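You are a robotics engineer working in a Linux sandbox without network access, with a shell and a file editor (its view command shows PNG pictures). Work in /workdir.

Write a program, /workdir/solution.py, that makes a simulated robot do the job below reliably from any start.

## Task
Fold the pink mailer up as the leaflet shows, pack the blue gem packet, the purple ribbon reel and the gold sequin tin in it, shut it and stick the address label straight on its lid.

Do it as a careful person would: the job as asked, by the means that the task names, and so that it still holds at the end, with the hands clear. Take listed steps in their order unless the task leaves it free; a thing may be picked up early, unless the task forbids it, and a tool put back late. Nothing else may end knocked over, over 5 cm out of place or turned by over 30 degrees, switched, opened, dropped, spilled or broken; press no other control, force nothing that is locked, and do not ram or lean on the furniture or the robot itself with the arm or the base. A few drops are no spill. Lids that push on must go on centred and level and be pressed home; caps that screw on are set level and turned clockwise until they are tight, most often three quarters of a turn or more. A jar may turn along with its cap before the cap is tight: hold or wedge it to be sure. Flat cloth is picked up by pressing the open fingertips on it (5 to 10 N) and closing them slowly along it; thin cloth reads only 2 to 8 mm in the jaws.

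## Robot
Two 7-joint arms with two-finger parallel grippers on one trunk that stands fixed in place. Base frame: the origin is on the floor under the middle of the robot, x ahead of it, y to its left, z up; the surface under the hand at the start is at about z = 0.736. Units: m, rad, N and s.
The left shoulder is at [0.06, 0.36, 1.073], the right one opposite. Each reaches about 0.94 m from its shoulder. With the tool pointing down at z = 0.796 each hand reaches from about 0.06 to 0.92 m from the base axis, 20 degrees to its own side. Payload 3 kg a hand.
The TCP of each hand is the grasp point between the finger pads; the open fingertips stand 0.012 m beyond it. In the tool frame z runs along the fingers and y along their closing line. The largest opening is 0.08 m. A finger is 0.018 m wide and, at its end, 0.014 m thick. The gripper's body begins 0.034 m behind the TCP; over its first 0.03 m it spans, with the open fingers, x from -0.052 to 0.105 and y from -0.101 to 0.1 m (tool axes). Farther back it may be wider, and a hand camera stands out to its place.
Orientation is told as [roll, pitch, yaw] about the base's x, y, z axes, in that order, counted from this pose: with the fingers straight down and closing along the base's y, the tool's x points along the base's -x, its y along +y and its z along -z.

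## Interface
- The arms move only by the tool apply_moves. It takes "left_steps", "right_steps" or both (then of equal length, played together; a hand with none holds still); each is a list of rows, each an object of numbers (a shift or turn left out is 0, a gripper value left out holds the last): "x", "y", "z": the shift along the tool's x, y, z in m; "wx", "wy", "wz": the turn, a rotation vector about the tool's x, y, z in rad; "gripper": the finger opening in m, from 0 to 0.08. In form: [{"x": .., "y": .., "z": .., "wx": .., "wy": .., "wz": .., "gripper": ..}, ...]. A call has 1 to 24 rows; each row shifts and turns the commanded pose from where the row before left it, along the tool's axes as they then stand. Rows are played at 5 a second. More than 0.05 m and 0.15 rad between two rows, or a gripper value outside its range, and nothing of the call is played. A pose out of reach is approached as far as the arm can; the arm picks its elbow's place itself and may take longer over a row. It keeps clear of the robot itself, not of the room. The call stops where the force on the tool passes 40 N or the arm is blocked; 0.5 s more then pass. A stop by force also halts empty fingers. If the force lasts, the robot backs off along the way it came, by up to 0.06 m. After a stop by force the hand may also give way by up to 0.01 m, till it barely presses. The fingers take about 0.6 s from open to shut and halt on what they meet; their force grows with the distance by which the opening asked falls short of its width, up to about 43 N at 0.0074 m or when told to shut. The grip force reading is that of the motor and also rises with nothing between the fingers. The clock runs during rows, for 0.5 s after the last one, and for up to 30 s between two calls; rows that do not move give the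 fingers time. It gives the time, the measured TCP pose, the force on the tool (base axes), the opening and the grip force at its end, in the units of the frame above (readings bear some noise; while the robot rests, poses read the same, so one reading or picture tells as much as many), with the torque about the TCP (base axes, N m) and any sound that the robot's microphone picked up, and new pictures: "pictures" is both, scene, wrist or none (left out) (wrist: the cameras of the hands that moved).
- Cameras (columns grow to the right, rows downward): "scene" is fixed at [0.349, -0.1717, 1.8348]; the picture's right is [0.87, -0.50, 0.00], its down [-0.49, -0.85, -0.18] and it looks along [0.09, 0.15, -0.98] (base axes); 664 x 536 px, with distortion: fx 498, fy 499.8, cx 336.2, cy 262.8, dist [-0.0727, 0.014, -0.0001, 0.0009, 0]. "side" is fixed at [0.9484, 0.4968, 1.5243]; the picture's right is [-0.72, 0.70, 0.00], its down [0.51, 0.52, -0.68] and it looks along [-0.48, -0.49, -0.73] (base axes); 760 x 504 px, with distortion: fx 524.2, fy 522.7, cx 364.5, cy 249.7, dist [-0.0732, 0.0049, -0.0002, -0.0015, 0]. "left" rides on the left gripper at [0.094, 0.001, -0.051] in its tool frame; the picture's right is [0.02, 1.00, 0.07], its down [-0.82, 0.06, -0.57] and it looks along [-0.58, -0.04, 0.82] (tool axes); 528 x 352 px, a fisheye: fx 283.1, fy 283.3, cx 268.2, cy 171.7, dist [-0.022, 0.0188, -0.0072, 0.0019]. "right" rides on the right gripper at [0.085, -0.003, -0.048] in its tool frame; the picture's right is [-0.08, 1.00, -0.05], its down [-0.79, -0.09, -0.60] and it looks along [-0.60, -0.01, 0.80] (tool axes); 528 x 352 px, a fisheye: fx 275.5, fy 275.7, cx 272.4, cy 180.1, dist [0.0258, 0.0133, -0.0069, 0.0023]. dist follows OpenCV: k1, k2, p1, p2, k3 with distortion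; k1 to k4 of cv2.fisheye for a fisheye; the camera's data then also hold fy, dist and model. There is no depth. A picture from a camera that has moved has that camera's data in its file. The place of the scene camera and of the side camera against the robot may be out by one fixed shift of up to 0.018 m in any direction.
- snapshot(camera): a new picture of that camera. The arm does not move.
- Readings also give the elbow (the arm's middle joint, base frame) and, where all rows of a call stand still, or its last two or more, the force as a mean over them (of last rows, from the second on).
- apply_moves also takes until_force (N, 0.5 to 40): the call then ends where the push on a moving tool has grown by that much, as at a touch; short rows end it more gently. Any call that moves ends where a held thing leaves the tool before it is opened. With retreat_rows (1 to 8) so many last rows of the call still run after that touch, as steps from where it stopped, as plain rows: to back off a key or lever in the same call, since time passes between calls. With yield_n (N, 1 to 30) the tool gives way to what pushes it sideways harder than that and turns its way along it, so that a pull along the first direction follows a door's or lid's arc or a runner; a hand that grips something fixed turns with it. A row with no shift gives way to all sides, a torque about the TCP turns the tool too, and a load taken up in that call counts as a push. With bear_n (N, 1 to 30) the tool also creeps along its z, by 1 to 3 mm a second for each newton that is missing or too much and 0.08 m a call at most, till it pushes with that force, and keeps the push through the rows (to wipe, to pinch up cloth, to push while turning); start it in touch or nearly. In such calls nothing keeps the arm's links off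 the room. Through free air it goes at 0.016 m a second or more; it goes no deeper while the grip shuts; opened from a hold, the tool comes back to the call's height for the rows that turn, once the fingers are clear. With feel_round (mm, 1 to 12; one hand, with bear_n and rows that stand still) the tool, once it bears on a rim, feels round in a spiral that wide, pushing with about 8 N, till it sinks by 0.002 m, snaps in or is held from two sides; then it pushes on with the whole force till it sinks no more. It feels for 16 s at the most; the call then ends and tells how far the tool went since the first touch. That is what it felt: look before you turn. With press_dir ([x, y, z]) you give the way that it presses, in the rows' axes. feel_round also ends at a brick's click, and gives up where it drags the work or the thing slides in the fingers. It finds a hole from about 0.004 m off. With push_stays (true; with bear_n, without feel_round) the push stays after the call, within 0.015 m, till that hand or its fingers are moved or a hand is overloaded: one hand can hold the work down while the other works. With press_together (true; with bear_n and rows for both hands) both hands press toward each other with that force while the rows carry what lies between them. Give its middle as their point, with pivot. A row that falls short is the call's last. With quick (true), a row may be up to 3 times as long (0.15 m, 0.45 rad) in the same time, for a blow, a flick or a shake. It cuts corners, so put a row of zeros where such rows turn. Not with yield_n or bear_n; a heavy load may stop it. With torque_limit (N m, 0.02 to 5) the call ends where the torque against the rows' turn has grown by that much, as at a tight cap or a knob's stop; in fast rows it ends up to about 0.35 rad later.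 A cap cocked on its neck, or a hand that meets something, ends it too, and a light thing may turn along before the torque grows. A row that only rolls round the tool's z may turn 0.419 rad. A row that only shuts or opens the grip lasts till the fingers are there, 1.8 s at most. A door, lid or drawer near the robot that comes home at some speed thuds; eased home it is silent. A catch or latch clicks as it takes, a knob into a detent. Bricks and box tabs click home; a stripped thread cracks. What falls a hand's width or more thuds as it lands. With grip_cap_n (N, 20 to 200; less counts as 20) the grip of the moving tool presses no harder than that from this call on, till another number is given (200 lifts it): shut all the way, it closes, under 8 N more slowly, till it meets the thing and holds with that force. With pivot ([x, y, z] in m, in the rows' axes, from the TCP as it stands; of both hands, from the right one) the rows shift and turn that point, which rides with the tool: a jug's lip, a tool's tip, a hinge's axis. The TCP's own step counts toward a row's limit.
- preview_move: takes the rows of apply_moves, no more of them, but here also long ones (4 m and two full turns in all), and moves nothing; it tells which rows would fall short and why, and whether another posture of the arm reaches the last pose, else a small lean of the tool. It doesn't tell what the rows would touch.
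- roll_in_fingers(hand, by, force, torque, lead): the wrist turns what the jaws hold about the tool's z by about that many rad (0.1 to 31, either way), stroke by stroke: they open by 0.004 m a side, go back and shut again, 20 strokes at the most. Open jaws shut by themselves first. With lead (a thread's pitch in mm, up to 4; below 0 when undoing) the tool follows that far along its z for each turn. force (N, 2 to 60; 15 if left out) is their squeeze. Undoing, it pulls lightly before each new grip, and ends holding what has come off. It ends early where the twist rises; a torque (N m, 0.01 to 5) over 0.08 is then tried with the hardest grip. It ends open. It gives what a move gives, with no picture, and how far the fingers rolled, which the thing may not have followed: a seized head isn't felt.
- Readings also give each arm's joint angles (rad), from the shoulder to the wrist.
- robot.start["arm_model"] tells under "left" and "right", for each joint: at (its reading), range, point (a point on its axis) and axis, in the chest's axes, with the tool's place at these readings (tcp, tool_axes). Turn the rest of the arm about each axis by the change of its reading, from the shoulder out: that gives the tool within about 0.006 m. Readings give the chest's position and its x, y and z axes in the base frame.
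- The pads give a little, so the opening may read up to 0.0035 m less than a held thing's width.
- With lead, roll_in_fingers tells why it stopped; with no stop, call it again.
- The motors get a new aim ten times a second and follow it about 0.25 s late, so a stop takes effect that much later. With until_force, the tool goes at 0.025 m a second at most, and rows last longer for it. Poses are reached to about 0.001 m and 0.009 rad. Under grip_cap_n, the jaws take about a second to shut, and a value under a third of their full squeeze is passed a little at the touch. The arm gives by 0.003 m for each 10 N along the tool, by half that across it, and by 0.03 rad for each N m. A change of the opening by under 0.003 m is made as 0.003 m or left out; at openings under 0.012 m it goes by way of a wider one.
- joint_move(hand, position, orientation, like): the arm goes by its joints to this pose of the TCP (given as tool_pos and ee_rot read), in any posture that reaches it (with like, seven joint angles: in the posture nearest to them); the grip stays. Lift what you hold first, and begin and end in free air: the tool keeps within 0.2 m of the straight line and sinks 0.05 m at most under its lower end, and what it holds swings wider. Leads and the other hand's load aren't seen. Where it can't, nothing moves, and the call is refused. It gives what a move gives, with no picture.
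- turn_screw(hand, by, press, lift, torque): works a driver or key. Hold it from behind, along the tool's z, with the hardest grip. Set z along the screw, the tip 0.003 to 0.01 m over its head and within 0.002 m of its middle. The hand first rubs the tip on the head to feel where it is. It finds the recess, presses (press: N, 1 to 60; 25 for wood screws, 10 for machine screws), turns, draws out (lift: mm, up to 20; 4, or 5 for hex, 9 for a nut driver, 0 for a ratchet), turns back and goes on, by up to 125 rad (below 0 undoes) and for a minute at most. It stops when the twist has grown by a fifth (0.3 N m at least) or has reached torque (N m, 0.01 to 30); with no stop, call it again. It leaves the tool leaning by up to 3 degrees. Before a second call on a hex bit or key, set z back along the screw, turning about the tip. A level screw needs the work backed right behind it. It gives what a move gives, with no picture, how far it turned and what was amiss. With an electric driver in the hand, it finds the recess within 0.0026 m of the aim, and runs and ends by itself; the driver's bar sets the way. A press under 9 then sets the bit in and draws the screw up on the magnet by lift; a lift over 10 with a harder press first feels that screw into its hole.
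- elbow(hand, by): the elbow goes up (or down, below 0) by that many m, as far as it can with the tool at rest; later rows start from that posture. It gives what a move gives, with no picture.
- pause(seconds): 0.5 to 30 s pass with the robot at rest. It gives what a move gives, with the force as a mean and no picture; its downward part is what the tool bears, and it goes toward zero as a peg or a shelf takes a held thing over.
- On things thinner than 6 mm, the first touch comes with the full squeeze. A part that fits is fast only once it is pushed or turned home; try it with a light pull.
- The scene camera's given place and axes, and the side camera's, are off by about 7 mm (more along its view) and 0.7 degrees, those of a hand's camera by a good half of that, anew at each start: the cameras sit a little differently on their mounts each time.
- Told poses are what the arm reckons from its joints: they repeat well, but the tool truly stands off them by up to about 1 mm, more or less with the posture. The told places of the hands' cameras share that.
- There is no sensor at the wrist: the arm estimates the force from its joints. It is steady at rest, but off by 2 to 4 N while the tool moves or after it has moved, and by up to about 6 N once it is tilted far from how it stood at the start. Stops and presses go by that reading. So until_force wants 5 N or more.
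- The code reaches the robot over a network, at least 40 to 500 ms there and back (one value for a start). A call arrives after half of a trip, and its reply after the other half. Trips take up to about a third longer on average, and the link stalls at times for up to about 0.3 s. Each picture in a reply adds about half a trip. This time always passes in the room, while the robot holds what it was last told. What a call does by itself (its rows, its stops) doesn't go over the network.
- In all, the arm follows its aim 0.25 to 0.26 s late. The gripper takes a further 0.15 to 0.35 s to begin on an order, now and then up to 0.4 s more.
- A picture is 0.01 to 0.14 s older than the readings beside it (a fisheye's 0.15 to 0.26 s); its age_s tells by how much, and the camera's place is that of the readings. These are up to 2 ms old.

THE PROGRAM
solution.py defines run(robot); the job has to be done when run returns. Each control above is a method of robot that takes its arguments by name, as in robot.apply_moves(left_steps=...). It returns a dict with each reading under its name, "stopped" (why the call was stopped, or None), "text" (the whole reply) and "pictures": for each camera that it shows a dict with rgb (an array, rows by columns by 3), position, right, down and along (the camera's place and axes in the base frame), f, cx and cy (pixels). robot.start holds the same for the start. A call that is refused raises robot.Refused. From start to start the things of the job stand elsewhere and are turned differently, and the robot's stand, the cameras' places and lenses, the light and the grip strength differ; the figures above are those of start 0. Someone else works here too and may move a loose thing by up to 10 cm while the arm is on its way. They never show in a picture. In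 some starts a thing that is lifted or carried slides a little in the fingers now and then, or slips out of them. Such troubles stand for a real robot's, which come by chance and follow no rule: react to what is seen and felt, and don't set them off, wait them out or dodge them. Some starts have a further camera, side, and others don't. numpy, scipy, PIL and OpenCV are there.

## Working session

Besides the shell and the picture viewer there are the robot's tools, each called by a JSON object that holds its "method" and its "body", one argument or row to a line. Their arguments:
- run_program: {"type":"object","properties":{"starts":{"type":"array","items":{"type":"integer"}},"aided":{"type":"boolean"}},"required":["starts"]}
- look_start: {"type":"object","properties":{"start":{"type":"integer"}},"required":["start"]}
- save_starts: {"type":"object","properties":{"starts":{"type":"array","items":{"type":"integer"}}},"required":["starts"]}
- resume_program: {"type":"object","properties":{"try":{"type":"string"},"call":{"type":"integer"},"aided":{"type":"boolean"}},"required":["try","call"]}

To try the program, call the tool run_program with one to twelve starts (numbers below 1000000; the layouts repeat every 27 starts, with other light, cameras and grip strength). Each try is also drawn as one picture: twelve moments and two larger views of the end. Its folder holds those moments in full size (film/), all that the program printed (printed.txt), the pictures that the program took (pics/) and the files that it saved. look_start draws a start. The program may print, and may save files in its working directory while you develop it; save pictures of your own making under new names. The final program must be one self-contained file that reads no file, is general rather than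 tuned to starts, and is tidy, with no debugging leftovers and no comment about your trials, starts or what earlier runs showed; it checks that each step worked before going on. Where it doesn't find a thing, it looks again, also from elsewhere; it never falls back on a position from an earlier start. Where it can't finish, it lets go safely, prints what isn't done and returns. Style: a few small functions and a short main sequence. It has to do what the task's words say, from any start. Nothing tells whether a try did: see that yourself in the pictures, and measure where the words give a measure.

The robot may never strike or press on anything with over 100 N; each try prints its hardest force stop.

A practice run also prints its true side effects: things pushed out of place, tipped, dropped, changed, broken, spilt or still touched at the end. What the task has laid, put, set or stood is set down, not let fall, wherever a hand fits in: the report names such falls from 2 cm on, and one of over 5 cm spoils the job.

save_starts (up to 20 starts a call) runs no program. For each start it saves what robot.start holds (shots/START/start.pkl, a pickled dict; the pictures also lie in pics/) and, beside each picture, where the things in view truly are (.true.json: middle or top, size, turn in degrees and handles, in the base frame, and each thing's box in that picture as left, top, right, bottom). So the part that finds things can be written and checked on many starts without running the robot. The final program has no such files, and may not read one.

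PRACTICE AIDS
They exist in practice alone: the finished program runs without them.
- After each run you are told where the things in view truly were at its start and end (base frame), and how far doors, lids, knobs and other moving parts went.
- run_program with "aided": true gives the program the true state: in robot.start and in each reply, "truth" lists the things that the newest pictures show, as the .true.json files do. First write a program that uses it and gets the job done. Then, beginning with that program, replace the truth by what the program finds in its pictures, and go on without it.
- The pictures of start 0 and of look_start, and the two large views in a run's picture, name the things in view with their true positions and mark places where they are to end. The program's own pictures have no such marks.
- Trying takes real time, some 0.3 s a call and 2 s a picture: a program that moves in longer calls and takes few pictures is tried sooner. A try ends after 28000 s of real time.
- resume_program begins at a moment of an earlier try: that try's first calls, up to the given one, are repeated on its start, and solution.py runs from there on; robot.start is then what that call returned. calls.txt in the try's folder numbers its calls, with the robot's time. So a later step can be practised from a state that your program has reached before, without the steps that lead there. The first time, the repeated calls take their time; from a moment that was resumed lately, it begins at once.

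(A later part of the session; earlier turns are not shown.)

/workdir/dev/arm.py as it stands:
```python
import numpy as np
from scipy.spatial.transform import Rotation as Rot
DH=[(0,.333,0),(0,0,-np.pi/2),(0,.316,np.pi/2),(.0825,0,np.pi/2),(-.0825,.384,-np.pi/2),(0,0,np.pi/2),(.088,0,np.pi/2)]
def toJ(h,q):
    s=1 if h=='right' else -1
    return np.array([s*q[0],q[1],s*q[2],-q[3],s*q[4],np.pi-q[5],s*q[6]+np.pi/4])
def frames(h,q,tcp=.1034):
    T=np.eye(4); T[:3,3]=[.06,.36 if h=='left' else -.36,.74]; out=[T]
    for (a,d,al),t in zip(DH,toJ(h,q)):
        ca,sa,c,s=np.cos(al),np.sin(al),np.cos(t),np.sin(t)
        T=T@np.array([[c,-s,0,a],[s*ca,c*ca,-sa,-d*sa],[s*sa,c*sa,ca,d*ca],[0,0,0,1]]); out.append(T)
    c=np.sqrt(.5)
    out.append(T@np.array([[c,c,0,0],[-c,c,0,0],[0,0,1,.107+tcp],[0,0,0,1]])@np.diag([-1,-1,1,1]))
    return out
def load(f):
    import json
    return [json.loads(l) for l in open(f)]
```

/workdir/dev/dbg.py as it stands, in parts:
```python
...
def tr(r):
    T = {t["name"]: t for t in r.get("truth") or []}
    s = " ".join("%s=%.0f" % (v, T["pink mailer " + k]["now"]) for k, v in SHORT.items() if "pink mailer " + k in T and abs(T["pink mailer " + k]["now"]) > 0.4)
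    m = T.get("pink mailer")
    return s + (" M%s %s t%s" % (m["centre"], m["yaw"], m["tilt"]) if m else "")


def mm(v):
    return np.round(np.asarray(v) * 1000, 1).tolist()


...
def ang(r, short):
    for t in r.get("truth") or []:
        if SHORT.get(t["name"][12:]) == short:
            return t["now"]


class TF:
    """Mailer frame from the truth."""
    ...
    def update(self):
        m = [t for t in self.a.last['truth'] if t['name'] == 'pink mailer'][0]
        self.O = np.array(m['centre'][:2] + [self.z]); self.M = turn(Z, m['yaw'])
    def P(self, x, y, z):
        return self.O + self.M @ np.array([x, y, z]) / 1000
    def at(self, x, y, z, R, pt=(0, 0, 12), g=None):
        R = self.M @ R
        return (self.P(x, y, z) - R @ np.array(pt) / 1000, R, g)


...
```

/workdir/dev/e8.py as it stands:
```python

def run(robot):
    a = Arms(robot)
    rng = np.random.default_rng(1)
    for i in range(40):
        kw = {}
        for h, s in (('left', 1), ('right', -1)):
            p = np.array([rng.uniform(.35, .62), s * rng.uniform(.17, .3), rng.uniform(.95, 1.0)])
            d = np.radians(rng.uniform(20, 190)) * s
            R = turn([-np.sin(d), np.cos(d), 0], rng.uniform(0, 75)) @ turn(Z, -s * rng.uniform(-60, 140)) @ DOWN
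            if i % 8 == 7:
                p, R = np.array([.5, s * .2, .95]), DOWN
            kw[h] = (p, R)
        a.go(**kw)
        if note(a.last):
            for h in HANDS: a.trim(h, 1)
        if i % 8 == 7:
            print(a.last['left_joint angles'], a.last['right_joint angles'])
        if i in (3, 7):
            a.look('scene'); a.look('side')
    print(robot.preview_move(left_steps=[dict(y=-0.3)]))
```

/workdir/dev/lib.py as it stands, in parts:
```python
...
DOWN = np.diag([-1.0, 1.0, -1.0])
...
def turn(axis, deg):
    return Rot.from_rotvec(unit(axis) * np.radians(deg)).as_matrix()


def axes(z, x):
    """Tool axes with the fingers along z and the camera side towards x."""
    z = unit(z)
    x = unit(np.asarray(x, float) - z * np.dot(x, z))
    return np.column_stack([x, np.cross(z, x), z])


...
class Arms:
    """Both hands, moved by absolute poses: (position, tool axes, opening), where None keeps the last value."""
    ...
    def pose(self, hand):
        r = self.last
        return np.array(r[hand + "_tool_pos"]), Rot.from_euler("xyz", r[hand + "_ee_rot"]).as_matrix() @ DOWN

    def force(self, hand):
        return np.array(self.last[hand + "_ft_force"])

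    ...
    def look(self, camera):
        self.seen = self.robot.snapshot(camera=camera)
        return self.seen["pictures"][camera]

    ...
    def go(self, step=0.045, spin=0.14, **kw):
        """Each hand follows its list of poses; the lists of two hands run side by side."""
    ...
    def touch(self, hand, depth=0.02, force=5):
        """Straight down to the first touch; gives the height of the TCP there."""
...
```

{"method": "run_program", "body": {
  "starts": [4,31,58,85,0,14],
  "aided": true
}}

```text
start 4: the program ran to its end; ended at 134 s after 31 calls; force stops 0; side effects: none; picture: runs/019_start4/film.png
truly, at the start (base frame, m): pink mailer middle [0.491, -0.016, 0.741], turned -90.0 degrees; blue gem packet middle [0.458, 0.375, 0.748], turned 4.0 degrees; pink mailer inside top [0.495, -0.016, 0.742], turned -90.0 degrees; purple ribbon reel middle [0.432, 0.299, 0.748], turned 99.0 degrees; gold sequin tin middle [0.336, -0.346, 0.747], turned 60.0 degrees; address label middle [0.581, -0.362, 0.815], turned -58.0 degrees; label feeder middle [0.622, -0.336, 0.777], turned -58.0 degrees; pink mailer right inner wall middle [0.49, -0.202, 0.741], turned to -0.0 degrees (shut 90.0, open 0.0); pink mailer right wall top middle [0.49, -0.169, 0.741], turned to -0.0 degrees (shut 90.0, open 0.0); pink mailer right back ear middle [0.571, -0.124, 0.741], turned to 0.0 degrees (shut 90.0, open 0.0); pink mailer right outer wall middle [0.49, -0.135, 0.741], turned to -0.0 degrees (shut 90.0, open 0.0); pink mailer right lid wing middle [0.653, -0.117, 0.741], turned to 0.0 degrees (shut 90.0, open 0.0); pink mailer left inner wall middle [0.493, 0.17, 0.741], turned to -0.0 degrees (shut 90.0, open 0.0); pink mailer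 left wall top middle [0.493, 0.137, 0.741], turned to -0.0 degrees (shut 90.0, open 0.0); pink mailer right front ear middle [0.41, -0.123, 0.741], turned to -0.0 degrees (shut 90.0, open 0.0); pink mailer left outer wall middle [0.492, 0.103, 0.741], turned to -0.0 degrees (shut 90.0, open 0.0)
truly, at the end (base frame, m): pink mailer middle [0.492, -0.016, 0.741], turned -90.0 degrees; blue gem packet middle [0.458, 0.375, 0.748], turned 4.0 degrees; pink mailer inside top [0.496, -0.016, 0.742], turned -90.0 degrees; purple ribbon reel middle [0.432, 0.299, 0.748], turned 99.0 degrees; gold sequin tin middle [0.336, -0.346, 0.747], turned 60.0 degrees; address label middle [0.581, -0.362, 0.815], turned -58.0 degrees; pink mailer right outer wall middle [0.491, -0.135, 0.741], turned to 0.0 degrees (shut 90.0, open 0.0); pink mailer right wall top middle [0.491, -0.168, 0.741], turned to 0.2 degrees (shut 90.0, open 0.0); pink mailer left outer wall middle [0.493, 0.103, 0.741], turned to -0.0 degrees (shut 90.0, open 0.0); pink mailer right inner wall middle [0.49, -0.201, 0.741], turned to -0.0 degrees (shut 90.0, open 0.0); pink mailer left wall top middle [0.493, 0.137, 0.741], turned to 0.4 degrees (shut 90.0, open 0.0); pink mailer left back ear middle [0.573, 0.091, 0.741], turned to -0.0 degrees (shut 90.0, open 0.0); pink mailer right front ear middle [0.41, -0.122, 0.741], turned to 0.0 degrees (shut 90.0, open 0.0); pink mailer right back ear middle [0.572, -0.124, 0.741], turned to 0.0 degrees (shut 90.0, open 0.0); pink mailer left inner wall middle [0.494, 0.17, 0.741], turned to 0.5 degrees (shut 90.0, open 0.0); pink mailer left front ear middle [0.412, 0.093, 0.741], turned to -0.0 degrees (shut 90.0, open 0.0)
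truly, parts that move: pink mailer right inner wall turns from 90 (shut) to 0 (open) degrees: -0 at the start, -0 to -0 on the way, -0 at the end; pink mailer right wall top turns from 90 (shut) to 0 (open) degrees: -0 at the start, -0 to 0.2 on the way, 0.2 at the end; pink mailer right back ear turns from 90 (shut) to 0 (open) degrees: 0 at the start, 0 to 0 on the way, 0 at the end; pink mailer right outer wall turns from 90 (shut) to 0 (open) degrees: -0 at the start, -0 to -0 on the way, 0 at the end; pink mailer right lid wing turns from 90 (shut) to 0 (open) degrees: 0 at the start, 0 to 0 on the way, 0 at the end; pink mailer left inner wall turns from 90 (shut) to 0 (open) degrees: -0 at the start, -0 to 1.1 on the way, 0.5 at the end; pink mailer left wall top turns from 90 (shut) to 0 (open) degrees: -0 at the start, -0 to 1.1 on the way, 0.4 at the end; pink mailer right front ear turns from 90 (shut) to 0 (open) degrees: -0 at the start, -0 to -0 on the way, 0 at the end
90: 1/1/-0 F2 > 1/1/-0 | 150: 1/1/-0 F0 > 1/1/-0 | 160: 1/1/-0 F1 > 1/1/-0 | 170: 1/1/-0 F1 > 1/1/-0 | 178: 1/1/-0 F-0 > 1/1/-0
45 0 1/1/-0 > 1/1/-0
0 0 1/0/-0 > 0/0/-0
0 15 0/0/-0 > 0/0/-0

start 31: the program ran to its end; ended at 133 s after 31 calls; force stops 0; side effects: none; picture: runs/019_start31/film.png
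truly, at the start (base frame, m): pink mailer middle [0.491, -0.016, 0.741], turned -90.0 degrees; blue gem packet middle [0.458, 0.375, 0.748], turned 4.0 degrees; pink mailer inside top [0.495, -0.016, 0.742], turned -90.0 degrees; purple ribbon reel middle [0.432, 0.299, 0.748], turned 99.0 degrees; gold sequin tin middle [0.336, -0.346, 0.747], turned 60.0 degrees; address label middle [0.581, -0.362, 0.815], turned -58.0 degrees; label feeder middle [0.622, -0.336, 0.777], turned -58.0 degrees; pink mailer left inner wall middle [0.493, 0.17, 0.741], turned to -0.0 degrees (shut 90.0, open 0.0); pink mailer left wall top middle [0.493, 0.137, 0.741], turned to -0.0 degrees (shut 90.0, open 0.0); pink mailer left outer wall middle [0.492, 0.103, 0.741], turned to -0.0 degrees (shut 90.0, open 0.0); pink mailer left back ear middle [0.573, 0.091, 0.741], turned to 0.0 degrees (shut 90.0, open 0.0); pink mailer right lid wing middle [0.653, -0.117, 0.741], turned to 0.0 degrees (shut 90.0, open 0.0); pink mailer right back ear middle [0.571, -0.124, 0.741], turned to 0.0 degrees (shut 90.0, open 0.0); pink mailer right inner wall middle [0.49, -0.202, 0.741], turned to -0.0 degrees (shut 90.0, open 0.0); pink mailer left lid wing middle [0.655, 0.082, 0.741], turned to 0.0 degrees (shut 90.0, open 0.0); pink mailer left front ear middle [0.412, 0.092, 0.741], turned to -0.0 degrees (shut 90.0, open 0.0)
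truly, at the end (base frame, m): pink mailer middle [0.492, -0.015, 0.741], turned -91.0 degrees; blue gem packet middle [0.458, 0.375, 0.748], turned 4.0 degrees; pink mailer inside top [0.496, -0.015, 0.742], turned -91.0 degrees; purple ribbon reel middle [0.432, 0.299, 0.748], turned 99.0 degrees; gold sequin tin middle [0.336, -0.346, 0.747], turned 60.0 degrees; address label middle [0.581, -0.362, 0.815], turned -58.0 degrees; pink mailer right outer wall middle [0.491, -0.134, 0.741], turned to 0.0 degrees (shut 90.0, open 0.0); pink mailer right wall top middle [0.49, -0.168, 0.741], turned to 0.2 degrees (shut 90.0, open 0.0); pink mailer left outer wall middle [0.493, 0.104, 0.741], turned to -0.0 degrees (shut 90.0, open 0.0); pink mailer right inner wall middle [0.49, -0.201, 0.741], turned to -0.0 degrees (shut 90.0, open 0.0); pink mailer left wall top middle [0.493, 0.138, 0.741], turned to 0.3 degrees (shut 90.0, open 0.0); pink mailer left back ear middle [0.573, 0.092, 0.741], turned to -0.0 degrees (shut 90.0, open 0.0); pink mailer right front ear middle [0.41, -0.122, 0.741], turned to 0.0 degrees (shut 90.0, open 0.0); pink mailer right back ear middle [0.571, -0.123, 0.741], turned to 0.0 degrees (shut 90.0, open 0.0); pink mailer left inner wall middle [0.494, 0.171, 0.741], turned to 0.5 degrees (shut 90.0, open 0.0); pink mailer left front ear middle [0.412, 0.093, 0.741], turned to -0.0 degrees (shut 90.0, open 0.0)
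truly, parts that move: pink mailer left inner wall turns from 90 (shut) to 0 (open) degrees: -0 at the start, -0 to 1.1 on the way, 0.5 at the end; pink mailer left wall top turns from 90 (shut) to 0 (open) degrees: -0 at the start, -0 to 1 on the way, 0.3 at the end; pink mailer left outer wall turns from 90 (shut) to 0 (open) degrees: -0 at the start, -0 to -0 on the way, -0 at the end; pink mailer left back ear turns from 90 (shut) to 0 (open) degrees: 0 at the start, 0 to 0 on the way, -0 at the end; pink mailer right lid wing turns from 90 (shut) to 0 (open) degrees: 0 at the start, 0 to 0 on the way, 0 at the end; pink mailer right back ear turns from 90 (shut) to 0 (open) degrees: 0 at the start, 0 to 0 on the way, 0 at the end; pink mailer right inner wall turns from 90 (shut) to 0 (open) degrees: -0 at the start, -0 to -0 on the way, -0 at the end; pink mailer left lid wing turns from 90 (shut) to 0 (open) degrees: 0 at the start, 0 to 0 on the way, 0 at the end
90: 1/1/-0 F-0 > 1/1/-0 | 150: 1/1/-0 F1 > 1/1/-0 | 160: 1/1/-0 F1 > 1/1/-0 | 170: 1/1/-0 F-1 > 1/1/-0 | 178: 1/1/-0 F2 > 1/1/-0
45 0 1/1/-0 > 1/1/-0
0 0 0/0/-0 > 0/0/-0
0 15 0/0/-0 > 0/0/-0

start 58: the program ran to its end; ended at 135 s after 31 calls; force stops 0; side effects: none; picture: runs/019_start58/film.png
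truly, at the start (base frame, m): pink mailer middle [0.491, -0.016, 0.741], turned -90.0 degrees; blue gem packet middle [0.458, 0.375, 0.748], turned 4.0 degrees; pink mailer inside top [0.495, -0.016, 0.742], turned -90.0 degrees; purple ribbon reel middle [0.432, 0.299, 0.748], turned 99.0 degrees; gold sequin tin middle [0.336, -0.346, 0.747], turned 60.0 degrees; address label middle [0.581, -0.362, 0.815], turned -58.0 degrees; label feeder middle [0.622, -0.336, 0.777], turned -58.0 degrees; pink mailer right inner wall middle [0.49, -0.202, 0.741], turned to -0.0 degrees (shut 90.0, open 0.0); pink mailer right wall top middle [0.49, -0.169, 0.741], turned to -0.0 degrees (shut 90.0, open 0.0); pink mailer right back ear middle [0.571, -0.124, 0.741], turned to 0.0 degrees (shut 90.0, open 0.0); pink mailer right outer wall middle [0.49, -0.135, 0.741], turned to -0.0 degrees (shut 90.0, open 0.0); pink mailer right lid wing middle [0.653, -0.117, 0.741], turned to 0.0 degrees (shut 90.0, open 0.0); pink mailer left inner wall middle [0.493, 0.17, 0.741], turned to -0.0 degrees (shut 90.0, open 0.0); pink mailer right front ear middle [0.41, -0.123, 0.741], turned to -0.0 degrees (shut 90.0, open 0.0); pink mailer left wall top middle [0.493, 0.137, 0.741], turned to -0.0 degrees (shut 90.0, open 0.0); pink mailer left back ear middle [0.573, 0.091, 0.741], turned to 0.0 degrees (shut 90.0, open 0.0)
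truly, at the end (base frame, m): pink mailer middle [0.492, -0.015, 0.741], turned -91.0 degrees; blue gem packet middle [0.458, 0.375, 0.748], turned 4.0 degrees; pink mailer inside top [0.496, -0.015, 0.742], turned -91.0 degrees; purple ribbon reel middle [0.432, 0.299, 0.748], turned 99.0 degrees; gold sequin tin middle [0.336, -0.346, 0.747], turned 60.0 degrees; address label middle [0.581, -0.362, 0.815], turned -58.0 degrees; pink mailer right outer wall middle [0.491, -0.134, 0.741], turned to -0.0 degrees (shut 90.0, open 0.0); pink mailer right wall top middle [0.49, -0.168, 0.741], turned to 0.2 degrees (shut 90.0, open 0.0); pink mailer left outer wall middle [0.493, 0.104, 0.741], turned to -0.0 degrees (shut 90.0, open 0.0); pink mailer right inner wall middle [0.49, -0.201, 0.741], turned to -0.0 degrees (shut 90.0, open 0.0); pink mailer left wall top middle [0.493, 0.137, 0.741], turned to 0.4 degrees (shut 90.0, open 0.0); pink mailer left back ear middle [0.573, 0.091, 0.741], turned to -0.0 degrees (shut 90.0, open 0.0); pink mailer right front ear middle [0.41, -0.122, 0.741], turned to 0.0 degrees (shut 90.0, open 0.0); pink mailer right back ear middle [0.571, -0.124, 0.741], turned to 0.0 degrees (shut 90.0, open 0.0); pink mailer left inner wall middle [0.493, 0.17, 0.741], turned to 0.6 degrees (shut 90.0, open 0.0); pink mailer left front ear middle [0.412, 0.093, 0.741], turned to -0.0 degrees (shut 90.0, open 0.0)
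truly, parts that move: pink mailer right inner wall turns from 90 (shut) to 0 (open) degrees: -0 at the start, -0 to -0 on the way, -0 at the end; pink mailer right wall top turns from 90 (shut) to 0 (open) degrees: -0 at the start, -0 to 0.2 on the way, 0.2 at the end; pink mailer right back ear turns from 90 (shut) to 0 (open) degrees: 0 at the start, 0 to 0 on the way, 0 at the end; pink mailer right outer wall turns from 90 (shut) to 0 (open) degrees: -0 at the start, -0 to -0 on the way, -0 at the end; pink mailer right lid wing turns from 90 (shut) to 0 (open) degrees: 0 at the start, 0 to 0 on the way, 0 at the end; pink mailer left inner wall turns from 90 (shut) to 0 (open) degrees: -0 at the start, -0 to 1.2 on the way, 0.6 at the end; pink mailer right front ear turns from 90 (shut) to 0 (open) degrees: -0 at the start, -0 to -0 on the way, 0 at the end; pink mailer left wall top turns from 90 (shut) to 0 (open) degrees: -0 at the start, -0 to 1 on the way, 0.4 at the end
90: 1/1/-0 F1 > 1/1/-0 | 150: 1/1/-0 F1 > 1/1/-0 | 160: 1/1/-0 F1 > 1/1/-0 | 170: 1/1/-0 F1 > 1/1/-0 | 178: 1/1/-0 F0 > 1/1/-0
45 0 1/1/-0 > 1/1/-0
0 0 1/0/-0 > 1/0/-0
0 15 1/0/-0 > 1/0/-0

start 85: the program ran to its end; ended at 138 s after 31 calls; force stops 0; side effects: none; picture: runs/019_start85/film.png
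truly, at the start (base frame, m): pink mailer middle [0.491, -0.016, 0.741], turned -90.0 degrees; blue gem packet middle [0.458, 0.375, 0.748], turned 4.0 degrees; pink mailer inside top [0.495, -0.016, 0.742], turned -90.0 degrees; purple ribbon reel middle [0.432, 0.299, 0.748], turned 99.0 degrees; gold sequin tin middle [0.336, -0.346, 0.747], turned 60.0 degrees; address label middle [0.581, -0.362, 0.815], turned -58.0 degrees; label feeder middle [0.622, -0.336, 0.777], turned -58.0 degrees; pink mailer left inner wall middle [0.493, 0.17, 0.741], turned to -0.0 degrees (shut 90.0, open 0.0); pink mailer left back ear middle [0.573, 0.091, 0.741], turned to 0.0 degrees (shut 90.0, open 0.0); pink mailer left lid wing middle [0.655, 0.082, 0.741], turned to 0.0 degrees (shut 90.0, open 0.0); pink mailer left wall top middle [0.493, 0.137, 0.741], turned to -0.0 degrees (shut 90.0, open 0.0); pink mailer left outer wall middle [0.492, 0.103, 0.741], turned to -0.0 degrees (shut 90.0, open 0.0); pink mailer right inner wall middle [0.49, -0.202, 0.741], turned to -0.0 degrees (shut 90.0, open 0.0); pink mailer right wall top middle [0.49, -0.169, 0.741], turned to -0.0 degrees (shut 90.0, open 0.0); pink mailer right outer wall middle [0.49, -0.135, 0.741], turned to -0.0 degrees (shut 90.0, open 0.0); pink mailer right back ear middle [0.571, -0.124, 0.741], turned to 0.0 degrees (shut 90.0, open 0.0)
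truly, at the end (base frame, m): pink mailer middle [0.493, -0.016, 0.741], turned -91.0 degrees; blue gem packet middle [0.458, 0.375, 0.748], turned 4.0 degrees; pink mailer inside top [0.497, -0.016, 0.742], turned -91.0 degrees; purple ribbon reel middle [0.432, 0.299, 0.748], turned 99.0 degrees; gold sequin tin middle [0.336, -0.346, 0.747], turned 60.0 degrees; address label middle [0.581, -0.362, 0.815], turned -58.0 degrees; pink mailer right outer wall middle [0.491, -0.135, 0.741], turned to 0.0 degrees (shut 90.0, open 0.0); pink mailer right wall top middle [0.491, -0.168, 0.741], turned to 0.2 degrees (shut 90.0, open 0.0); pink mailer left outer wall middle [0.494, 0.103, 0.741], turned to -0.0 degrees (shut 90.0, open 0.0); pink mailer right inner wall middle [0.491, -0.201, 0.741], turned to -0.0 degrees (shut 90.0, open 0.0); pink mailer left wall top middle [0.494, 0.137, 0.741], turned to 0.5 degrees (shut 90.0, open 0.0); pink mailer left back ear middle [0.574, 0.091, 0.741], turned to -0.0 degrees (shut 90.0, open 0.0); pink mailer right front ear middle [0.411, -0.122, 0.741], turned to 0.0 degrees (shut 90.0, open 0.0); pink mailer right back ear middle [0.572, -0.124, 0.741], turned to 0.0 degrees (shut 90.0, open 0.0); pink mailer left inner wall middle [0.494, 0.17, 0.742], turned to 0.6 degrees (shut 90.0, open 0.0); pink mailer left front ear middle [0.413, 0.093, 0.741], turned to -0.0 degrees (shut 90.0, open 0.0)
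truly, parts that move: pink mailer left inner wall turns from 90 (shut) to 0 (open) degrees: -0 at the start, -0 to 1 on the way, 0.6 at the end; pink mailer left back ear turns from 90 (shut) to 0 (open) degrees: 0 at the start, 0 to 0 on the way, -0 at the end; pink mailer left lid wing turns from 90 (shut) to 0 (open) degrees: 0 at the start, 0 to 0 on the way, 0 at the end; pink mailer left wall top turns from 90 (shut) to 0 (open) degrees: -0 at the start, -0 to 0.9 on the way, 0.5 at the end; pink mailer left outer wall turns from 90 (shut) to 0 (open) degrees: -0 at the start, -0.1 to -0 on the way, -0 at the end; pink mailer right inner wall turns from 90 (shut) to 0 (open) degrees: -0 at the start, -0 to -0 on the way, -0 at the end; pink mailer right wall top turns from 90 (shut) to 0 (open) degrees: -0 at the start, -0 to 0.2 on the way, 0.2 at the end; pink mailer right outer wall turns from 90 (shut) to 0 (open) degrees: -0 at the start, -0 to -0 on the way, 0 at the end
90: 1/1/-0 F2 > 1/1/-0 | 150: 1/1/-0 F2 > 1/1/-0 | 160: 1/1/-0 F5 > 1/1/-0 | 170: 1/1/-0 F4 > 1/1/-0 | 178: 1/1/-0 F3 > 1/1/-0
45 0 1/1/-0 > 1/1/-0
0 0 1/0/-0 > 1/0/-0
0 15 1/0/-0 > 1/0/-0

start 0: the program ran to its end; ended at 132 s after 31 calls; force stops 0; side effects: none; picture: runs/019_start0/film.png
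truly, at the start (base frame, m): pink mailer middle [0.497, 0.017, 0.738], turned -55.0 degrees; blue gem packet middle [0.398, 0.312, 0.744], turned 179.0 degrees; pink mailer inside top [0.501, 0.019, 0.739], turned -55.0 degrees; purple ribbon reel middle [0.68, 0.342, 0.744], turned -160.0 degrees; gold sequin tin middle [0.426, -0.312, 0.745], turned 132.0 degrees; address label middle [0.43, -0.425, 0.812], turned -87.0 degrees; pink mailer right front ear middle [0.493, -0.117, 0.738], turned to -0.0 degrees (shut 90.0, open 0.0); pink mailer right inner wall middle [0.604, -0.135, 0.738], turned to -0.0 degrees (shut 90.0, open 0.0); pink mailer right wall top middle [0.585, -0.108, 0.738], turned to -0.0 degrees (shut 90.0, open 0.0); pink mailer right outer wall middle [0.566, -0.08, 0.738], turned to -0.0 degrees (shut 90.0, open 0.0); pink mailer front wall middle [0.431, -0.03, 0.738], turned to 0.0 degrees (shut 90.0, open 0.0); label feeder middle [0.478, -0.422, 0.774], turned -87.0 degrees; pink mailer right back ear middle [0.625, -0.025, 0.738], turned to 0.0 degrees (shut 90.0, open 0.0); pink mailer left lid wing middle [0.573, 0.192, 0.738], turned to 0.0 degrees (shut 90.0, open 0.0); pink mailer left back ear middle [0.502, 0.151, 0.738], turned to 0.0 degrees (shut 90.0, open 0.0); pink mailer lid middle [0.63, 0.11, 0.738], turned to -0.0 degrees (shut 90.0, open 0.0)
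truly, at the end (base frame, m): pink mailer middle [0.499, 0.017, 0.738], turned -55.0 degrees; blue gem packet middle [0.398, 0.312, 0.744], turned 179.0 degrees; pink mailer inside top [0.503, 0.02, 0.739], turned -55.0 degrees; purple ribbon reel middle [0.68, 0.342, 0.744], turned -160.0 degrees; gold sequin tin middle [0.426, -0.312, 0.745], turned 132.0 degrees; address label middle [0.43, -0.425, 0.812], turned -87.0 degrees; pink mailer right outer wall middle [0.567, -0.08, 0.738], turned to 0.0 degrees (shut 90.0, open 0.0); pink mailer right wall top middle [0.587, -0.108, 0.738], turned to 0.2 degrees (shut 90.0, open 0.0); pink mailer left outer wall middle [0.431, 0.115, 0.738], turned to -0.0 degrees (shut 90.0, open 0.0); pink mailer right inner wall middle [0.606, -0.135, 0.738], turned to -0.0 degrees (shut 90.0, open 0.0); pink mailer left wall top middle [0.412, 0.143, 0.738], turned to 0.3 degrees (shut 90.0, open 0.0); pink mailer right front ear middle [0.495, -0.117, 0.738], turned to 0.0 degrees (shut 90.0, open 0.0); pink mailer left back ear middle [0.504, 0.151, 0.738], turned to -0.0 degrees (shut 90.0, open 0.0); pink mailer right back ear middle [0.627, -0.025, 0.738], turned to 0.0 degrees (shut 90.0, open 0.0); pink mailer left inner wall middle [0.393, 0.17, 0.738], turned to 0.5 degrees (shut 90.0, open 0.0); pink mailer left front ear middle [0.372, 0.059, 0.738], turned to -0.0 degrees (shut 90.0, open 0.0)
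truly, parts that move: pink mailer right front ear turns from 90 (shut) to 0 (open) degrees: -0 at the start, -0 to -0 on the way, 0 at the end; pink mailer right inner wall turns from 90 (shut) to 0 (open) degrees: -0 at the start, -0 to -0 on the way, -0 at the end; pink mailer right wall top turns from 90 (shut) to 0 (open) degrees: -0 at the start, -0 to 0.2 on the way, 0.2 at the end; pink mailer right outer wall turns from 90 (shut) to 0 (open) degrees: -0 at the start, -0 to -0 on the way, 0 at the end; pink mailer front wall turns from 90 (shut) to 0 (open) degrees: 0 at the start, 0 to 0 on the way, 0 at the end; pink mailer right back ear turns from 90 (shut) to 0 (open) degrees: 0 at the start, 0 to 0 on the way, 0 at the end; pink mailer left lid wing turns from 90 (shut) to 0 (open) degrees: 0 at the start, 0 to 0 on the way, 0 at the end; pink mailer left back ear turns from 90 (shut) to 0 (open) degrees: 0 at the start, 0 to 0 on the way, -0 at the end
90: 1/1/0 F0 > 1/1/0 | 150: 1/1/0 F0 > 1/1/0 | 160: 1/1/0 F2 > 1/1/0 | 170: 1/1/0 F2 > 1/1/0 | 178: 1/1/0 F1 > 1/1/0
45 0 1/1/0 > 1/1/0
0 0 0/0/-0 > 0/0/-0
0 15 0/0/-0 > 0/0/-0

start 14: the program ran to its end; ended at 138 s after 31 calls; force stops 1, the hardest at 40 N; side effects: none; picture: runs/019_start14/film.png
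truly, at the start (base frame, m): pink mailer middle [0.541, -0.205, 0.744], turned -70.0 degrees; blue gem packet middle [0.676, 0.084, 0.75], turned 0.0 degrees; pink mailer inside top [0.545, -0.203, 0.746], turned -70.0 degrees; purple ribbon reel middle [0.521, 0.197, 0.751], turned -162.0 degrees; gold sequin tin middle [0.525, -0.468, 0.751], turned 162.0 degrees; address label middle [0.645, -0.508, 0.818], turned -74.0 degrees; pink mailer right inner wall middle [0.605, -0.379, 0.744], turned to -0.0 degrees (shut 90.0, open 0.0); pink mailer right wall top middle [0.594, -0.348, 0.744], turned to -0.0 degrees (shut 90.0, open 0.0); pink mailer right front ear middle [0.503, -0.333, 0.744], turned to -0.0 degrees (shut 90.0, open 0.0); pink mailer right outer wall middle [0.582, -0.316, 0.744], turned to -0.0 degrees (shut 90.0, open 0.0); label feeder middle [0.691, -0.495, 0.78], turned -74.0 degrees; pink mailer left inner wall middle [0.478, -0.03, 0.744], turned to -0.0 degrees (shut 90.0, open 0.0); pink mailer left wall top middle [0.489, -0.061, 0.744], turned to -0.0 degrees (shut 90.0, open 0.0); pink mailer left outer wall middle [0.501, -0.093, 0.744], turned to -0.0 degrees (shut 90.0, open 0.0); pink mailer right back ear middle [0.654, -0.278, 0.744], turned to 0.0 degrees (shut 90.0, open 0.0); pink mailer left back ear middle [0.58, -0.076, 0.744], turned to 0.0 degrees (shut 90.0, open 0.0)
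truly, at the end (base frame, m): pink mailer middle [0.542, -0.205, 0.744], turned -70.0 degrees; blue gem packet middle [0.676, 0.084, 0.75], turned 0.0 degrees; pink mailer inside top [0.546, -0.203, 0.746], turned -70.0 degrees; purple ribbon reel middle [0.521, 0.197, 0.751], turned -162.0 degrees; gold sequin tin middle [0.525, -0.468, 0.751], turned 162.0 degrees; address label middle [0.645, -0.508, 0.818], turned -74.0 degrees; pink mailer right outer wall middle [0.583, -0.317, 0.744], turned to -0.0 degrees (shut 90.0, open 0.0); pink mailer left outer wall middle [0.501, -0.093, 0.744], turned to 0.0 degrees (shut 90.0, open 0.0); pink mailer right wall top middle [0.595, -0.348, 0.744], turned to 0.2 degrees (shut 90.0, open 0.0); pink mailer left wall top middle [0.49, -0.061, 0.744], turned to 0.0 degrees (shut 90.0, open 0.0); pink mailer left back ear middle [0.581, -0.076, 0.744], turned to 0.0 degrees (shut 90.0, open 0.0); pink mailer right inner wall middle [0.606, -0.379, 0.745], turned to -0.0 degrees (shut 90.0, open 0.0); pink mailer left inner wall middle [0.478, -0.03, 0.744], turned to 0.0 degrees (shut 90.0, open 0.0); pink mailer right front ear middle [0.504, -0.333, 0.744], turned to 0.0 degrees (shut 90.0, open 0.0); pink mailer right back ear middle [0.655, -0.278, 0.744], turned to 0.0 degrees (shut 90.0, open 0.0); pink mailer left front ear middle [0.43, -0.132, 0.744], turned to -0.0 degrees (shut 90.0, open 0.0)
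truly, parts that move: pink mailer right inner wall turns from 90 (shut) to 0 (open) degrees: -0 at the start, -0 to -0 on the way, -0 at the end; pink mailer right wall top turns from 90 (shut) to 0 (open) degrees: -0 at the start, -0 to 0.2 on the way, 0.2 at the end; pink mailer right front ear turns from 90 (shut) to 0 (open) degrees: -0 at the start, -0 to -0 on the way, 0 at the end; pink mailer right outer wall turns from 90 (shut) to 0 (open) degrees: -0 at the start, -0 to -0 on the way, -0 at the end; pink mailer left inner wall turns from 90 (shut) to 0 (open) degrees: -0 at the start, -0 to -0 on the way, 0 at the end; pink mailer left wall top turns from 90 (shut) to 0 (open) degrees: -0 at the start, -0 to -0 on the way, 0 at the end; pink mailer left outer wall turns from 90 (shut) to 0 (open) degrees: -0 at the start, -0 to -0 on the way, 0 at the end; pink mailer right back ear turns from 90 (shut) to 0 (open) degrees: 0 at the start, 0 to 0 on the way, 0 at the end
  ! t=16 stopped in row 4 (left hand): the force on the tool passed its limit at 40 N (the readings are from after the stop); the commanded pose is now the measured one
90: 0/0/0 F-1 > 0/0/0 | 150: 0/0/0 F1 > 0/0/0 | 160: 0/0/0 F2 > 0/0/0 | 170: 0/0/-0 F0 > 0/0/-0 | 178: 0/0/-0 F1 > 0/0/-0
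45 0 0/0/0 > 0/0/-0
0 0 0/0/-0 > 0/0/0
0 15 0/0/-0 > 0/0/-0
```

```bash
cd /workdir; cat > dev/a.py <<'E'
import sys; sys.path.insert(0,'/workdir/dev')
from arm import *
from lib import DOWN
np.set_printoptions(precision=4,suppress=True,linewidth=150)
for s in (4,14):
  L=load('runs/019_start%d/log.txt'%s)
  for n,kw,r in L[:10]:
    if 'left_tool_pos' not in r: continue
    print(r['left_tool_pos'],r['left_ft_force'],r['left_gripper_width'],r['left_ee_rot'],r['right_tool_pos'],r['right_ft_force'])
for n,kw,r in L[:20:6]:
    for h in ('left','right'):
        T=frames(h,r[h+'_joint angles'])[-1]
        R=Rot.from_euler('xyz',r[h+'_ee_rot']).as_matrix()@DOWN
        print(h,R.T@(T[:3,3]-r[h+'_tool_pos'])*1000,Rot.from_matrix(R.T@T[:3,:3]).as_rotvec())
E
python3 dev/a.py
```

```text
Traceback (most recent call last):
  File "/workdir/dev/a.py", line 6, in <module>
    L=load('runs/019_start%d/log.txt'%s)
  File "/workdir/dev/arm.py", line 17, in load
    return [json.loads(l) for l in open(f)]
                                   ~~~~^^^
FileNotFoundError: [Errno 2] No such file or directory: 'runs/019_start4/log.txt'
```

```bash
cd /workdir; ls runs/019_start4; grep -n "log.txt\|Spy" solution.py; find / -name "log.txt" -newer dev/e8.py 2>/dev/null | head; find runs -type f | sed 's/.*\.//' | sort | uniq -c;  find runs -type f -not -path "*/pics/*" -not -path "*/film/*" | sed 's/.*\///' | sort | uniq -c
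```

```text
calls.txt
film
film.png
pics
printed.txt
solution.py
193:class Spy:
197:        open("log.txt", "w").close()
201:        with open("log.txt", "a") as f:
212:Arms.__init__ = lambda self, robot: _init(self, robot if hasattr(robot, "mock") else Spy(robot))
    113 json
    399 png
     22 py
     44 txt
     22 calls.txt
     22 film.png
     22 printed.txt
     22 solution.py
```

```bash
cd /workdir; sed -i 's/robot if hasattr(robot, "mock") else/robot if type(robot).__name__ == "Mock" else/' dev/dbg.py
cat > dev/e10.py <<'E'

def run(robot):
    a = Arms(robot); f = TF(a); at = f.at
    a.go(left=[(f.P(-228, 25, 150), f.M @ axes(-Z, -X), 0.0)], right=(f.P(120, 0, 150), f.M @ axes(-Z, X), 0.06))
    a.look('left'); f.update()
    RL = turn(Y, 8) @ axes(-Z, X)
    R, pt, g = (axes(-Z, -X), (-9, 0, 12), 0.0)
    a.go(right=[at(120, 0, 30, RL, (9, 0, 12), 0.06), at(120, 0, 10, RL, (9, 0, 12))])
    z = a.touch('right')
    a.go(right=[(None,)] * 5, bear_n=20, push_stays=True)
    a.go(left=[at(-226, 25, 40, R, pt, g), at(-226, 25, 6, R, pt)])
    def show(tag):
        p, S = a.pose('left'); q, T = a.aim['left']
        print(tag, mm(f.M.T @ (q + T @ np.array(pt) / 1000 - f.O))[::2], mm(f.M.T @ (p + S @ np.array(pt) / 1000 - f.O))[::2], np.round(f.M.T @ a.force('left'))[::2], ang(a.last, 'Li'), ang(a.last, 'Lt'), mm(f.M.T @ (a.pose('right')[0] - f.O))[0])
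    z = a.touch('left'); show('t')
    z0 = (z - at(228, 25, 0, R, pt)[0][2]) * 1000
    for x in (222, 218, 216, 214, 212, 210):
        a.go(left=at(-x, 25, z0, R, pt)); show('x')
    for h in (1, 2, 3, 4, 6, 8, 12):
        a.go(left=at(-210, 25, z0 + h, R, pt)); show('z')
E
dev/mk dbg.py e10.py
```

```text
(no output)
```

{"method": "run_program", "body": {
  "starts": [4],
  "aided": true
}}

```text
start 4: the program ran to its end; ended at 24 s after 20 calls; force stops 0; side effects: kit box right side is still touched; picture: runs/020_start4/film.png
truly, at the start (base frame, m): pink mailer middle [0.491, -0.016, 0.741], turned -90.0 degrees; blue gem packet middle [0.458, 0.375, 0.748], turned 4.0 degrees; pink mailer inside top [0.495, -0.016, 0.742], turned -90.0 degrees; purple ribbon reel middle [0.432, 0.299, 0.748], turned 99.0 degrees; gold sequin tin middle [0.336, -0.346, 0.747], turned 60.0 degrees; address label middle [0.581, -0.362, 0.815], turned -58.0 degrees; label feeder middle [0.622, -0.336, 0.777], turned -58.0 degrees; pink mailer right inner wall middle [0.49, -0.202, 0.741], turned to -0.0 degrees (shut 90.0, open 0.0); pink mailer right wall top middle [0.49, -0.169, 0.741], turned to -0.0 degrees (shut 90.0, open 0.0); pink mailer right back ear middle [0.571, -0.124, 0.741], turned to 0.0 degrees (shut 90.0, open 0.0); pink mailer right outer wall middle [0.49, -0.135, 0.741], turned to -0.0 degrees (shut 90.0, open 0.0); pink mailer right lid wing middle [0.653, -0.117, 0.741], turned to 0.0 degrees (shut 90.0, open 0.0); pink mailer left inner wall middle [0.493, 0.17, 0.741], turned to -0.0 degrees (shut 90.0, open 0.0); pink mailer left wall top middle [0.493, 0.137, 0.741], turned to -0.0 degrees (shut 90.0, open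 0.0); pink mailer right front ear middle [0.41, -0.123, 0.741], turned to -0.0 degrees (shut 90.0, open 0.0); pink mailer left outer wall middle [0.492, 0.103, 0.741], turned to -0.0 degrees (shut 90.0, open 0.0)
truly, at the end (base frame, m): pink mailer middle [0.491, -0.016, 0.741], turned -90.0 degrees; blue gem packet middle [0.458, 0.375, 0.748], turned 4.0 degrees; pink mailer inside top [0.495, -0.016, 0.742], turned -90.0 degrees; purple ribbon reel middle [0.432, 0.299, 0.748], turned 99.0 degrees; gold sequin tin middle [0.336, -0.346, 0.747], turned 60.0 degrees; address label middle [0.581, -0.362, 0.815], turned -58.0 degrees; pink mailer right outer wall middle [0.491, -0.135, 0.741], turned to -0.0 degrees (shut 90.0, open 0.0); pink mailer right wall top middle [0.491, -0.169, 0.741], turned to 0.2 degrees (shut 90.0, open 0.0); pink mailer left inner wall middle [0.492, 0.17, 0.742], turned to 1.1 degrees (shut 90.0, open 0.0); pink mailer left wall top middle [0.492, 0.137, 0.741], turned to 1.0 degrees (shut 90.0, open 0.0); pink mailer right inner wall middle [0.49, -0.202, 0.741], turned to -0.0 degrees (shut 90.0, open 0.0); pink mailer right back ear middle [0.571, -0.124, 0.741], turned to 0.0 degrees (shut 90.0, open 0.0); pink mailer right front ear middle [0.41, -0.123, 0.741], turned to 0.0 degrees (shut 90.0, open 0.0); pink mailer left outer wall middle [0.492, 0.103, 0.741], turned to -0.0 degrees (shut 90.0, open 0.0); pink mailer left back ear middle [0.572, 0.091, 0.741], turned to 0.0 degrees (shut 90.0, open 0.0); pink mailer back wall middle [0.573, -0.016, 0.741], turned to 0.0 degrees (shut 90.0, open 0.0)
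truly, parts that move: pink mailer right inner wall turns from 90 (shut) to 0 (open) degrees: -0 at the start, -0 to -0 on the way, -0 at the end; pink mailer right wall top turns from 90 (shut) to 0 (open) degrees: -0 at the start, -0 to 0.2 on the way, 0.2 at the end; pink mailer right back ear turns from 90 (shut) to 0 (open) degrees: 0 at the start, 0 to 0 on the way, 0 at the end; pink mailer right outer wall turns from 90 (shut) to 0 (open) degrees: -0 at the start, -0 to -0 on the way, -0 at the end; pink mailer right lid wing turns from 90 (shut) to 0 (open) degrees: 0 at the start, 0 to 0 on the way, 0 at the end; pink mailer left inner wall turns from 90 (shut) to 0 (open) degrees: -0 at the start, -0 to 1.1 on the way, 1.1 at the end; pink mailer left wall top turns from 90 (shut) to 0 (open) degrees: -0 at the start, -0 to 1 on the way, 1 at the end; pink mailer right front ear turns from 90 (shut) to 0 (open) degrees: -0 at the start, -0 to -0 on the way, 0 at the end
t [-226.0, -0.4] [-226.4, -0.4] [3. 1.] -0.0 -0.0 112.8
x [-222.0, -0.4] [-222.9, -0.1] [3. 2.] -0.0 -0.0 112.8
x [-218.0, -0.4] [-218.7, -0.2] [2. 0.] -0.0 -0.0 112.8
x [-216.0, -0.4] [-216.9, -0.1] [1. 1.] 0.0 -0.0 112.8
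x [-214.0, -0.4] [-216.1, -0.2] [-2.  1.] 0.0 0.0 112.8
x [-212.0, -0.4] [-215.0, -0.6] [-5.  3.] 0.0 -0.0 112.8
x [-210.0, -0.4] [-214.9, -0.5] [-9.  2.] 0.0 -0.0 112.8
z [-210.0, 0.6] [-214.8, 0.3] [-9.  2.] 0.0 -0.0 112.8
z [-210.0, 1.6] [-214.8, 1.2] [-9.  1.] 0.0 -0.0 112.9
z [-210.0, 2.6] [-215.0, 2.4] [-9.  1.] 0.0 -0.0 112.9
z [-210.0, 3.6] [-214.9, 2.8] [-10.   0.] 0.0 0.0 112.9
z [-210.0, 5.6] [-214.7, 4.7] [-9. -0.] 0.0 0.3 112.9
z [-210.0, 7.6] [-214.7, 6.3] [-10.  -0.] 0.6 0.9 112.9
z [-210.0, 11.6] [-210.2, 11.0] [2. 2.] 1.1 1.0 112.9
```

```bash
cd /workdir; cat > dev/a.py <<'E'
import sys; sys.path.insert(0,'/workdir/dev')
from arm import *
from lib import DOWN
np.set_printoptions(precision=4,suppress=True,linewidth=150)
L=load('runs/020_start4/log.txt')
for n,kw,r in L[:9]:
    if 'left_tool_pos' not in r: continue
    print(r['left_tool_pos'],r['left_ft_force'],r['left_ee_rot'],r['right_tool_pos'],r['right_ft_force'])
for t in L[-1][2]['truth']:
    if t['name'] in ('pink mailer','pink mailer left inner wall','gold sequin tin'): print(t)
for n,kw,r in L[:20:6]:
    for h in ('left','right'):
        T=frames(h,r[h+'_joint angles'])[-1]
        R=Rot.from_euler('xyz',r[h+'_ee_rot']).as_matrix()@DOWN
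        print(h,R.T@(T[:3,3]-r[h+'_tool_pos'])*1000,Rot.from_matrix(R.T@T[:3,:3]).as_rotvec())
E
python3 dev/a.py
```

```text
[0.4905, 0.2439, 1.0622] [0.0, 0.0, 0.0] [-0.002, 0.0, -0.002] [0.5645, -0.2924, 0.9992] [0.0, 0.0, 0.0]
[0.5151, 0.2121, 0.8895] [-1.7, -1.2, 1.7] [-0.004, 0.003, -1.574] [0.4902, -0.1359, 0.889] [-2.0, 0.0, 1.6]
[0.5153, 0.2124, 0.8893] [-0.9, -0.9, 1.5] [-0.003, 0.004, -1.569] [0.4911, -0.1288, 0.762] [-0.7, -1.0, 0.9]
[0.5153, 0.2122, 0.8893] [-0.6, -0.7, 1.4] [-0.003, 0.004, -1.569] [0.4915, -0.1293, 0.756] [0.5, -1.0, 1.8]
[0.5151, 0.2122, 0.8895] [-0.6, -0.8, 1.3] [-0.003, 0.004, -1.569] [0.4917, -0.1289, 0.7556] [-3.0, -7.0, 19.1]
[0.5152, 0.2195, 0.7572] [-1.0, -0.9, 1.1] [-0.002, 0.004, -1.569] [0.4918, -0.1288, 0.7556] [-3.2, -6.9, 20.4]
[0.5143, 0.2194, 0.7509] [0.0, -3.2, 0.6] [-0.003, 0.004, -1.569] [0.4918, -0.1288, 0.7555] [-2.5, -6.4, 18.8]
[0.515, 0.2159, 0.7512] [0.8, -2.7, 1.9] [-0.003, 0.004, -1.569] [0.4918, -0.1288, 0.7555] [-2.5, -6.1, 18.9]
{'name': 'pink mailer', 'centre': [0.491, -0.016, 0.741], 'size': [0.176, 0.103, 0.003], 'yaw': -90.0, 'tilt': 0, 'foot_top_z': [0.739, 0.742]}
{'name': 'gold sequin tin', 'centre': [0.336, -0.346, 0.747], 'size': [0.049, 0.049, 0.016], 'yaw': 60.0, 'tilt': 0, 'foot_top_z': [0.739, 0.755]}
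{'name': 'pink mailer left inner wall', 'centre': [0.492, 0.17, 0.742], 'handles': [[0.492, 0.192, 0.743]], 'moves': 'turns', 'axis': [1.0, 0.0, 0.0], 'pivot': [0.492, 0.14, 0.741], 'now': 1.1, 'shut_open': [90.0, 0.0]}
left [0.37   0.4138 3.3945] [-0.0019  0.002  -0.0006]
right [0.4638 0.454  3.6565] [-0.0002  0.0005  0.0003]
left [-0.6556  0.4036  3.0244] [ 0.0003 -0.0007  0.0022]
right [-0.4422  0.0806  3.9301] [-0.0014  0.0006 -0.0016]
left [0.4341 0.1301 3.7233] [ 0.0004 -0.0009 -0.0026]
right [ 0.474  -0.1911  3.8035] [-0.002  -0.001   0.0004]
left [-0.4705  0.3372  3.3797] [ 0.0005 -0.      0.0014]
right [ 0.2808 -0.0515  3.8165] [-0.0013 -0.0007  0.0003]
```

```bash
cd /workdir; sed -i 's/tcp=.1034/tcp=.0998/' dev/arm.py; cat > dev/e10.py <<'E'

def run(robot):
    a = Arms(robot); f = TF(a); at = f.at
    a.go(left=[(f.P(-228, 25, 150), f.M @ axes(-Z, -X), 0.0)], right=(f.P(120, 0, 150), f.M @ axes(-Z, X), 0.06))
    a.look('left'); f.update()
    RL = turn(Y, 15) @ axes(-Z, X)
    a.go(right=[at(120, 0, 30, RL, (9, 0, 12), 0.06), at(120, 0, 10, RL, (9, 0, 12))])
    z = a.touch('right')
    a.go(right=[(None,)] * 5, bear_n=25, push_stays=True)
    for name, R0, pt, g, tilts in (('side', axes(-Z, -X), (-9, 0, 12), 0.0, (0, 3, 6, 9)), ('pad', axes(-Z, -Y), (0, 40, 12), 0.08, (3, 6, 10, 15))):
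        for tilt in tilts:
            R = turn(Y, -tilt) @ R0
            a.go(left=[(a.aim['left'][0] + .03 * Z,), at(-223, 25, 40, R, pt, g), at(-223, 25, 8, R, pt)])
            z = a.touch('left')
            z0 = (z - at(0, 25, 0, R, pt)[0][2]) * 1000
            out = []
            for dz, comp, n in ((0, 2, 3), (0, 4, 3), (0, 7, 3), (0, 11, 3), (0, 6, 1), (0, 6, 12), (-1.5, 6, 3), (1.2, 6, 3), (2.2, 6, 3)):
                a.go(left=[at(-223, 25, z0 + dz, R, pt)] * 2 + [at(-216 + comp, 25, z0 + dz, R, pt)] * 2 + [at(-216 + comp + 1.2 * t * t, 25, z0 + dz + 12 * t, R, pt) for t in np.arange(1, n + 1) / n])
                out.append("%.0f(%.0f)" % (ang(a.last, 'Li') + ang(a.last, 'Lt'), a.force('left')[1]))
                a.go(left=[at(-223, 25, z0 + 12, R, pt)])
            print(name, tilt, round(z0, 1), ' '.join(out), tr(a.last))
E
dev/mk dbg.py e10.py
```

```text
(no output)
```

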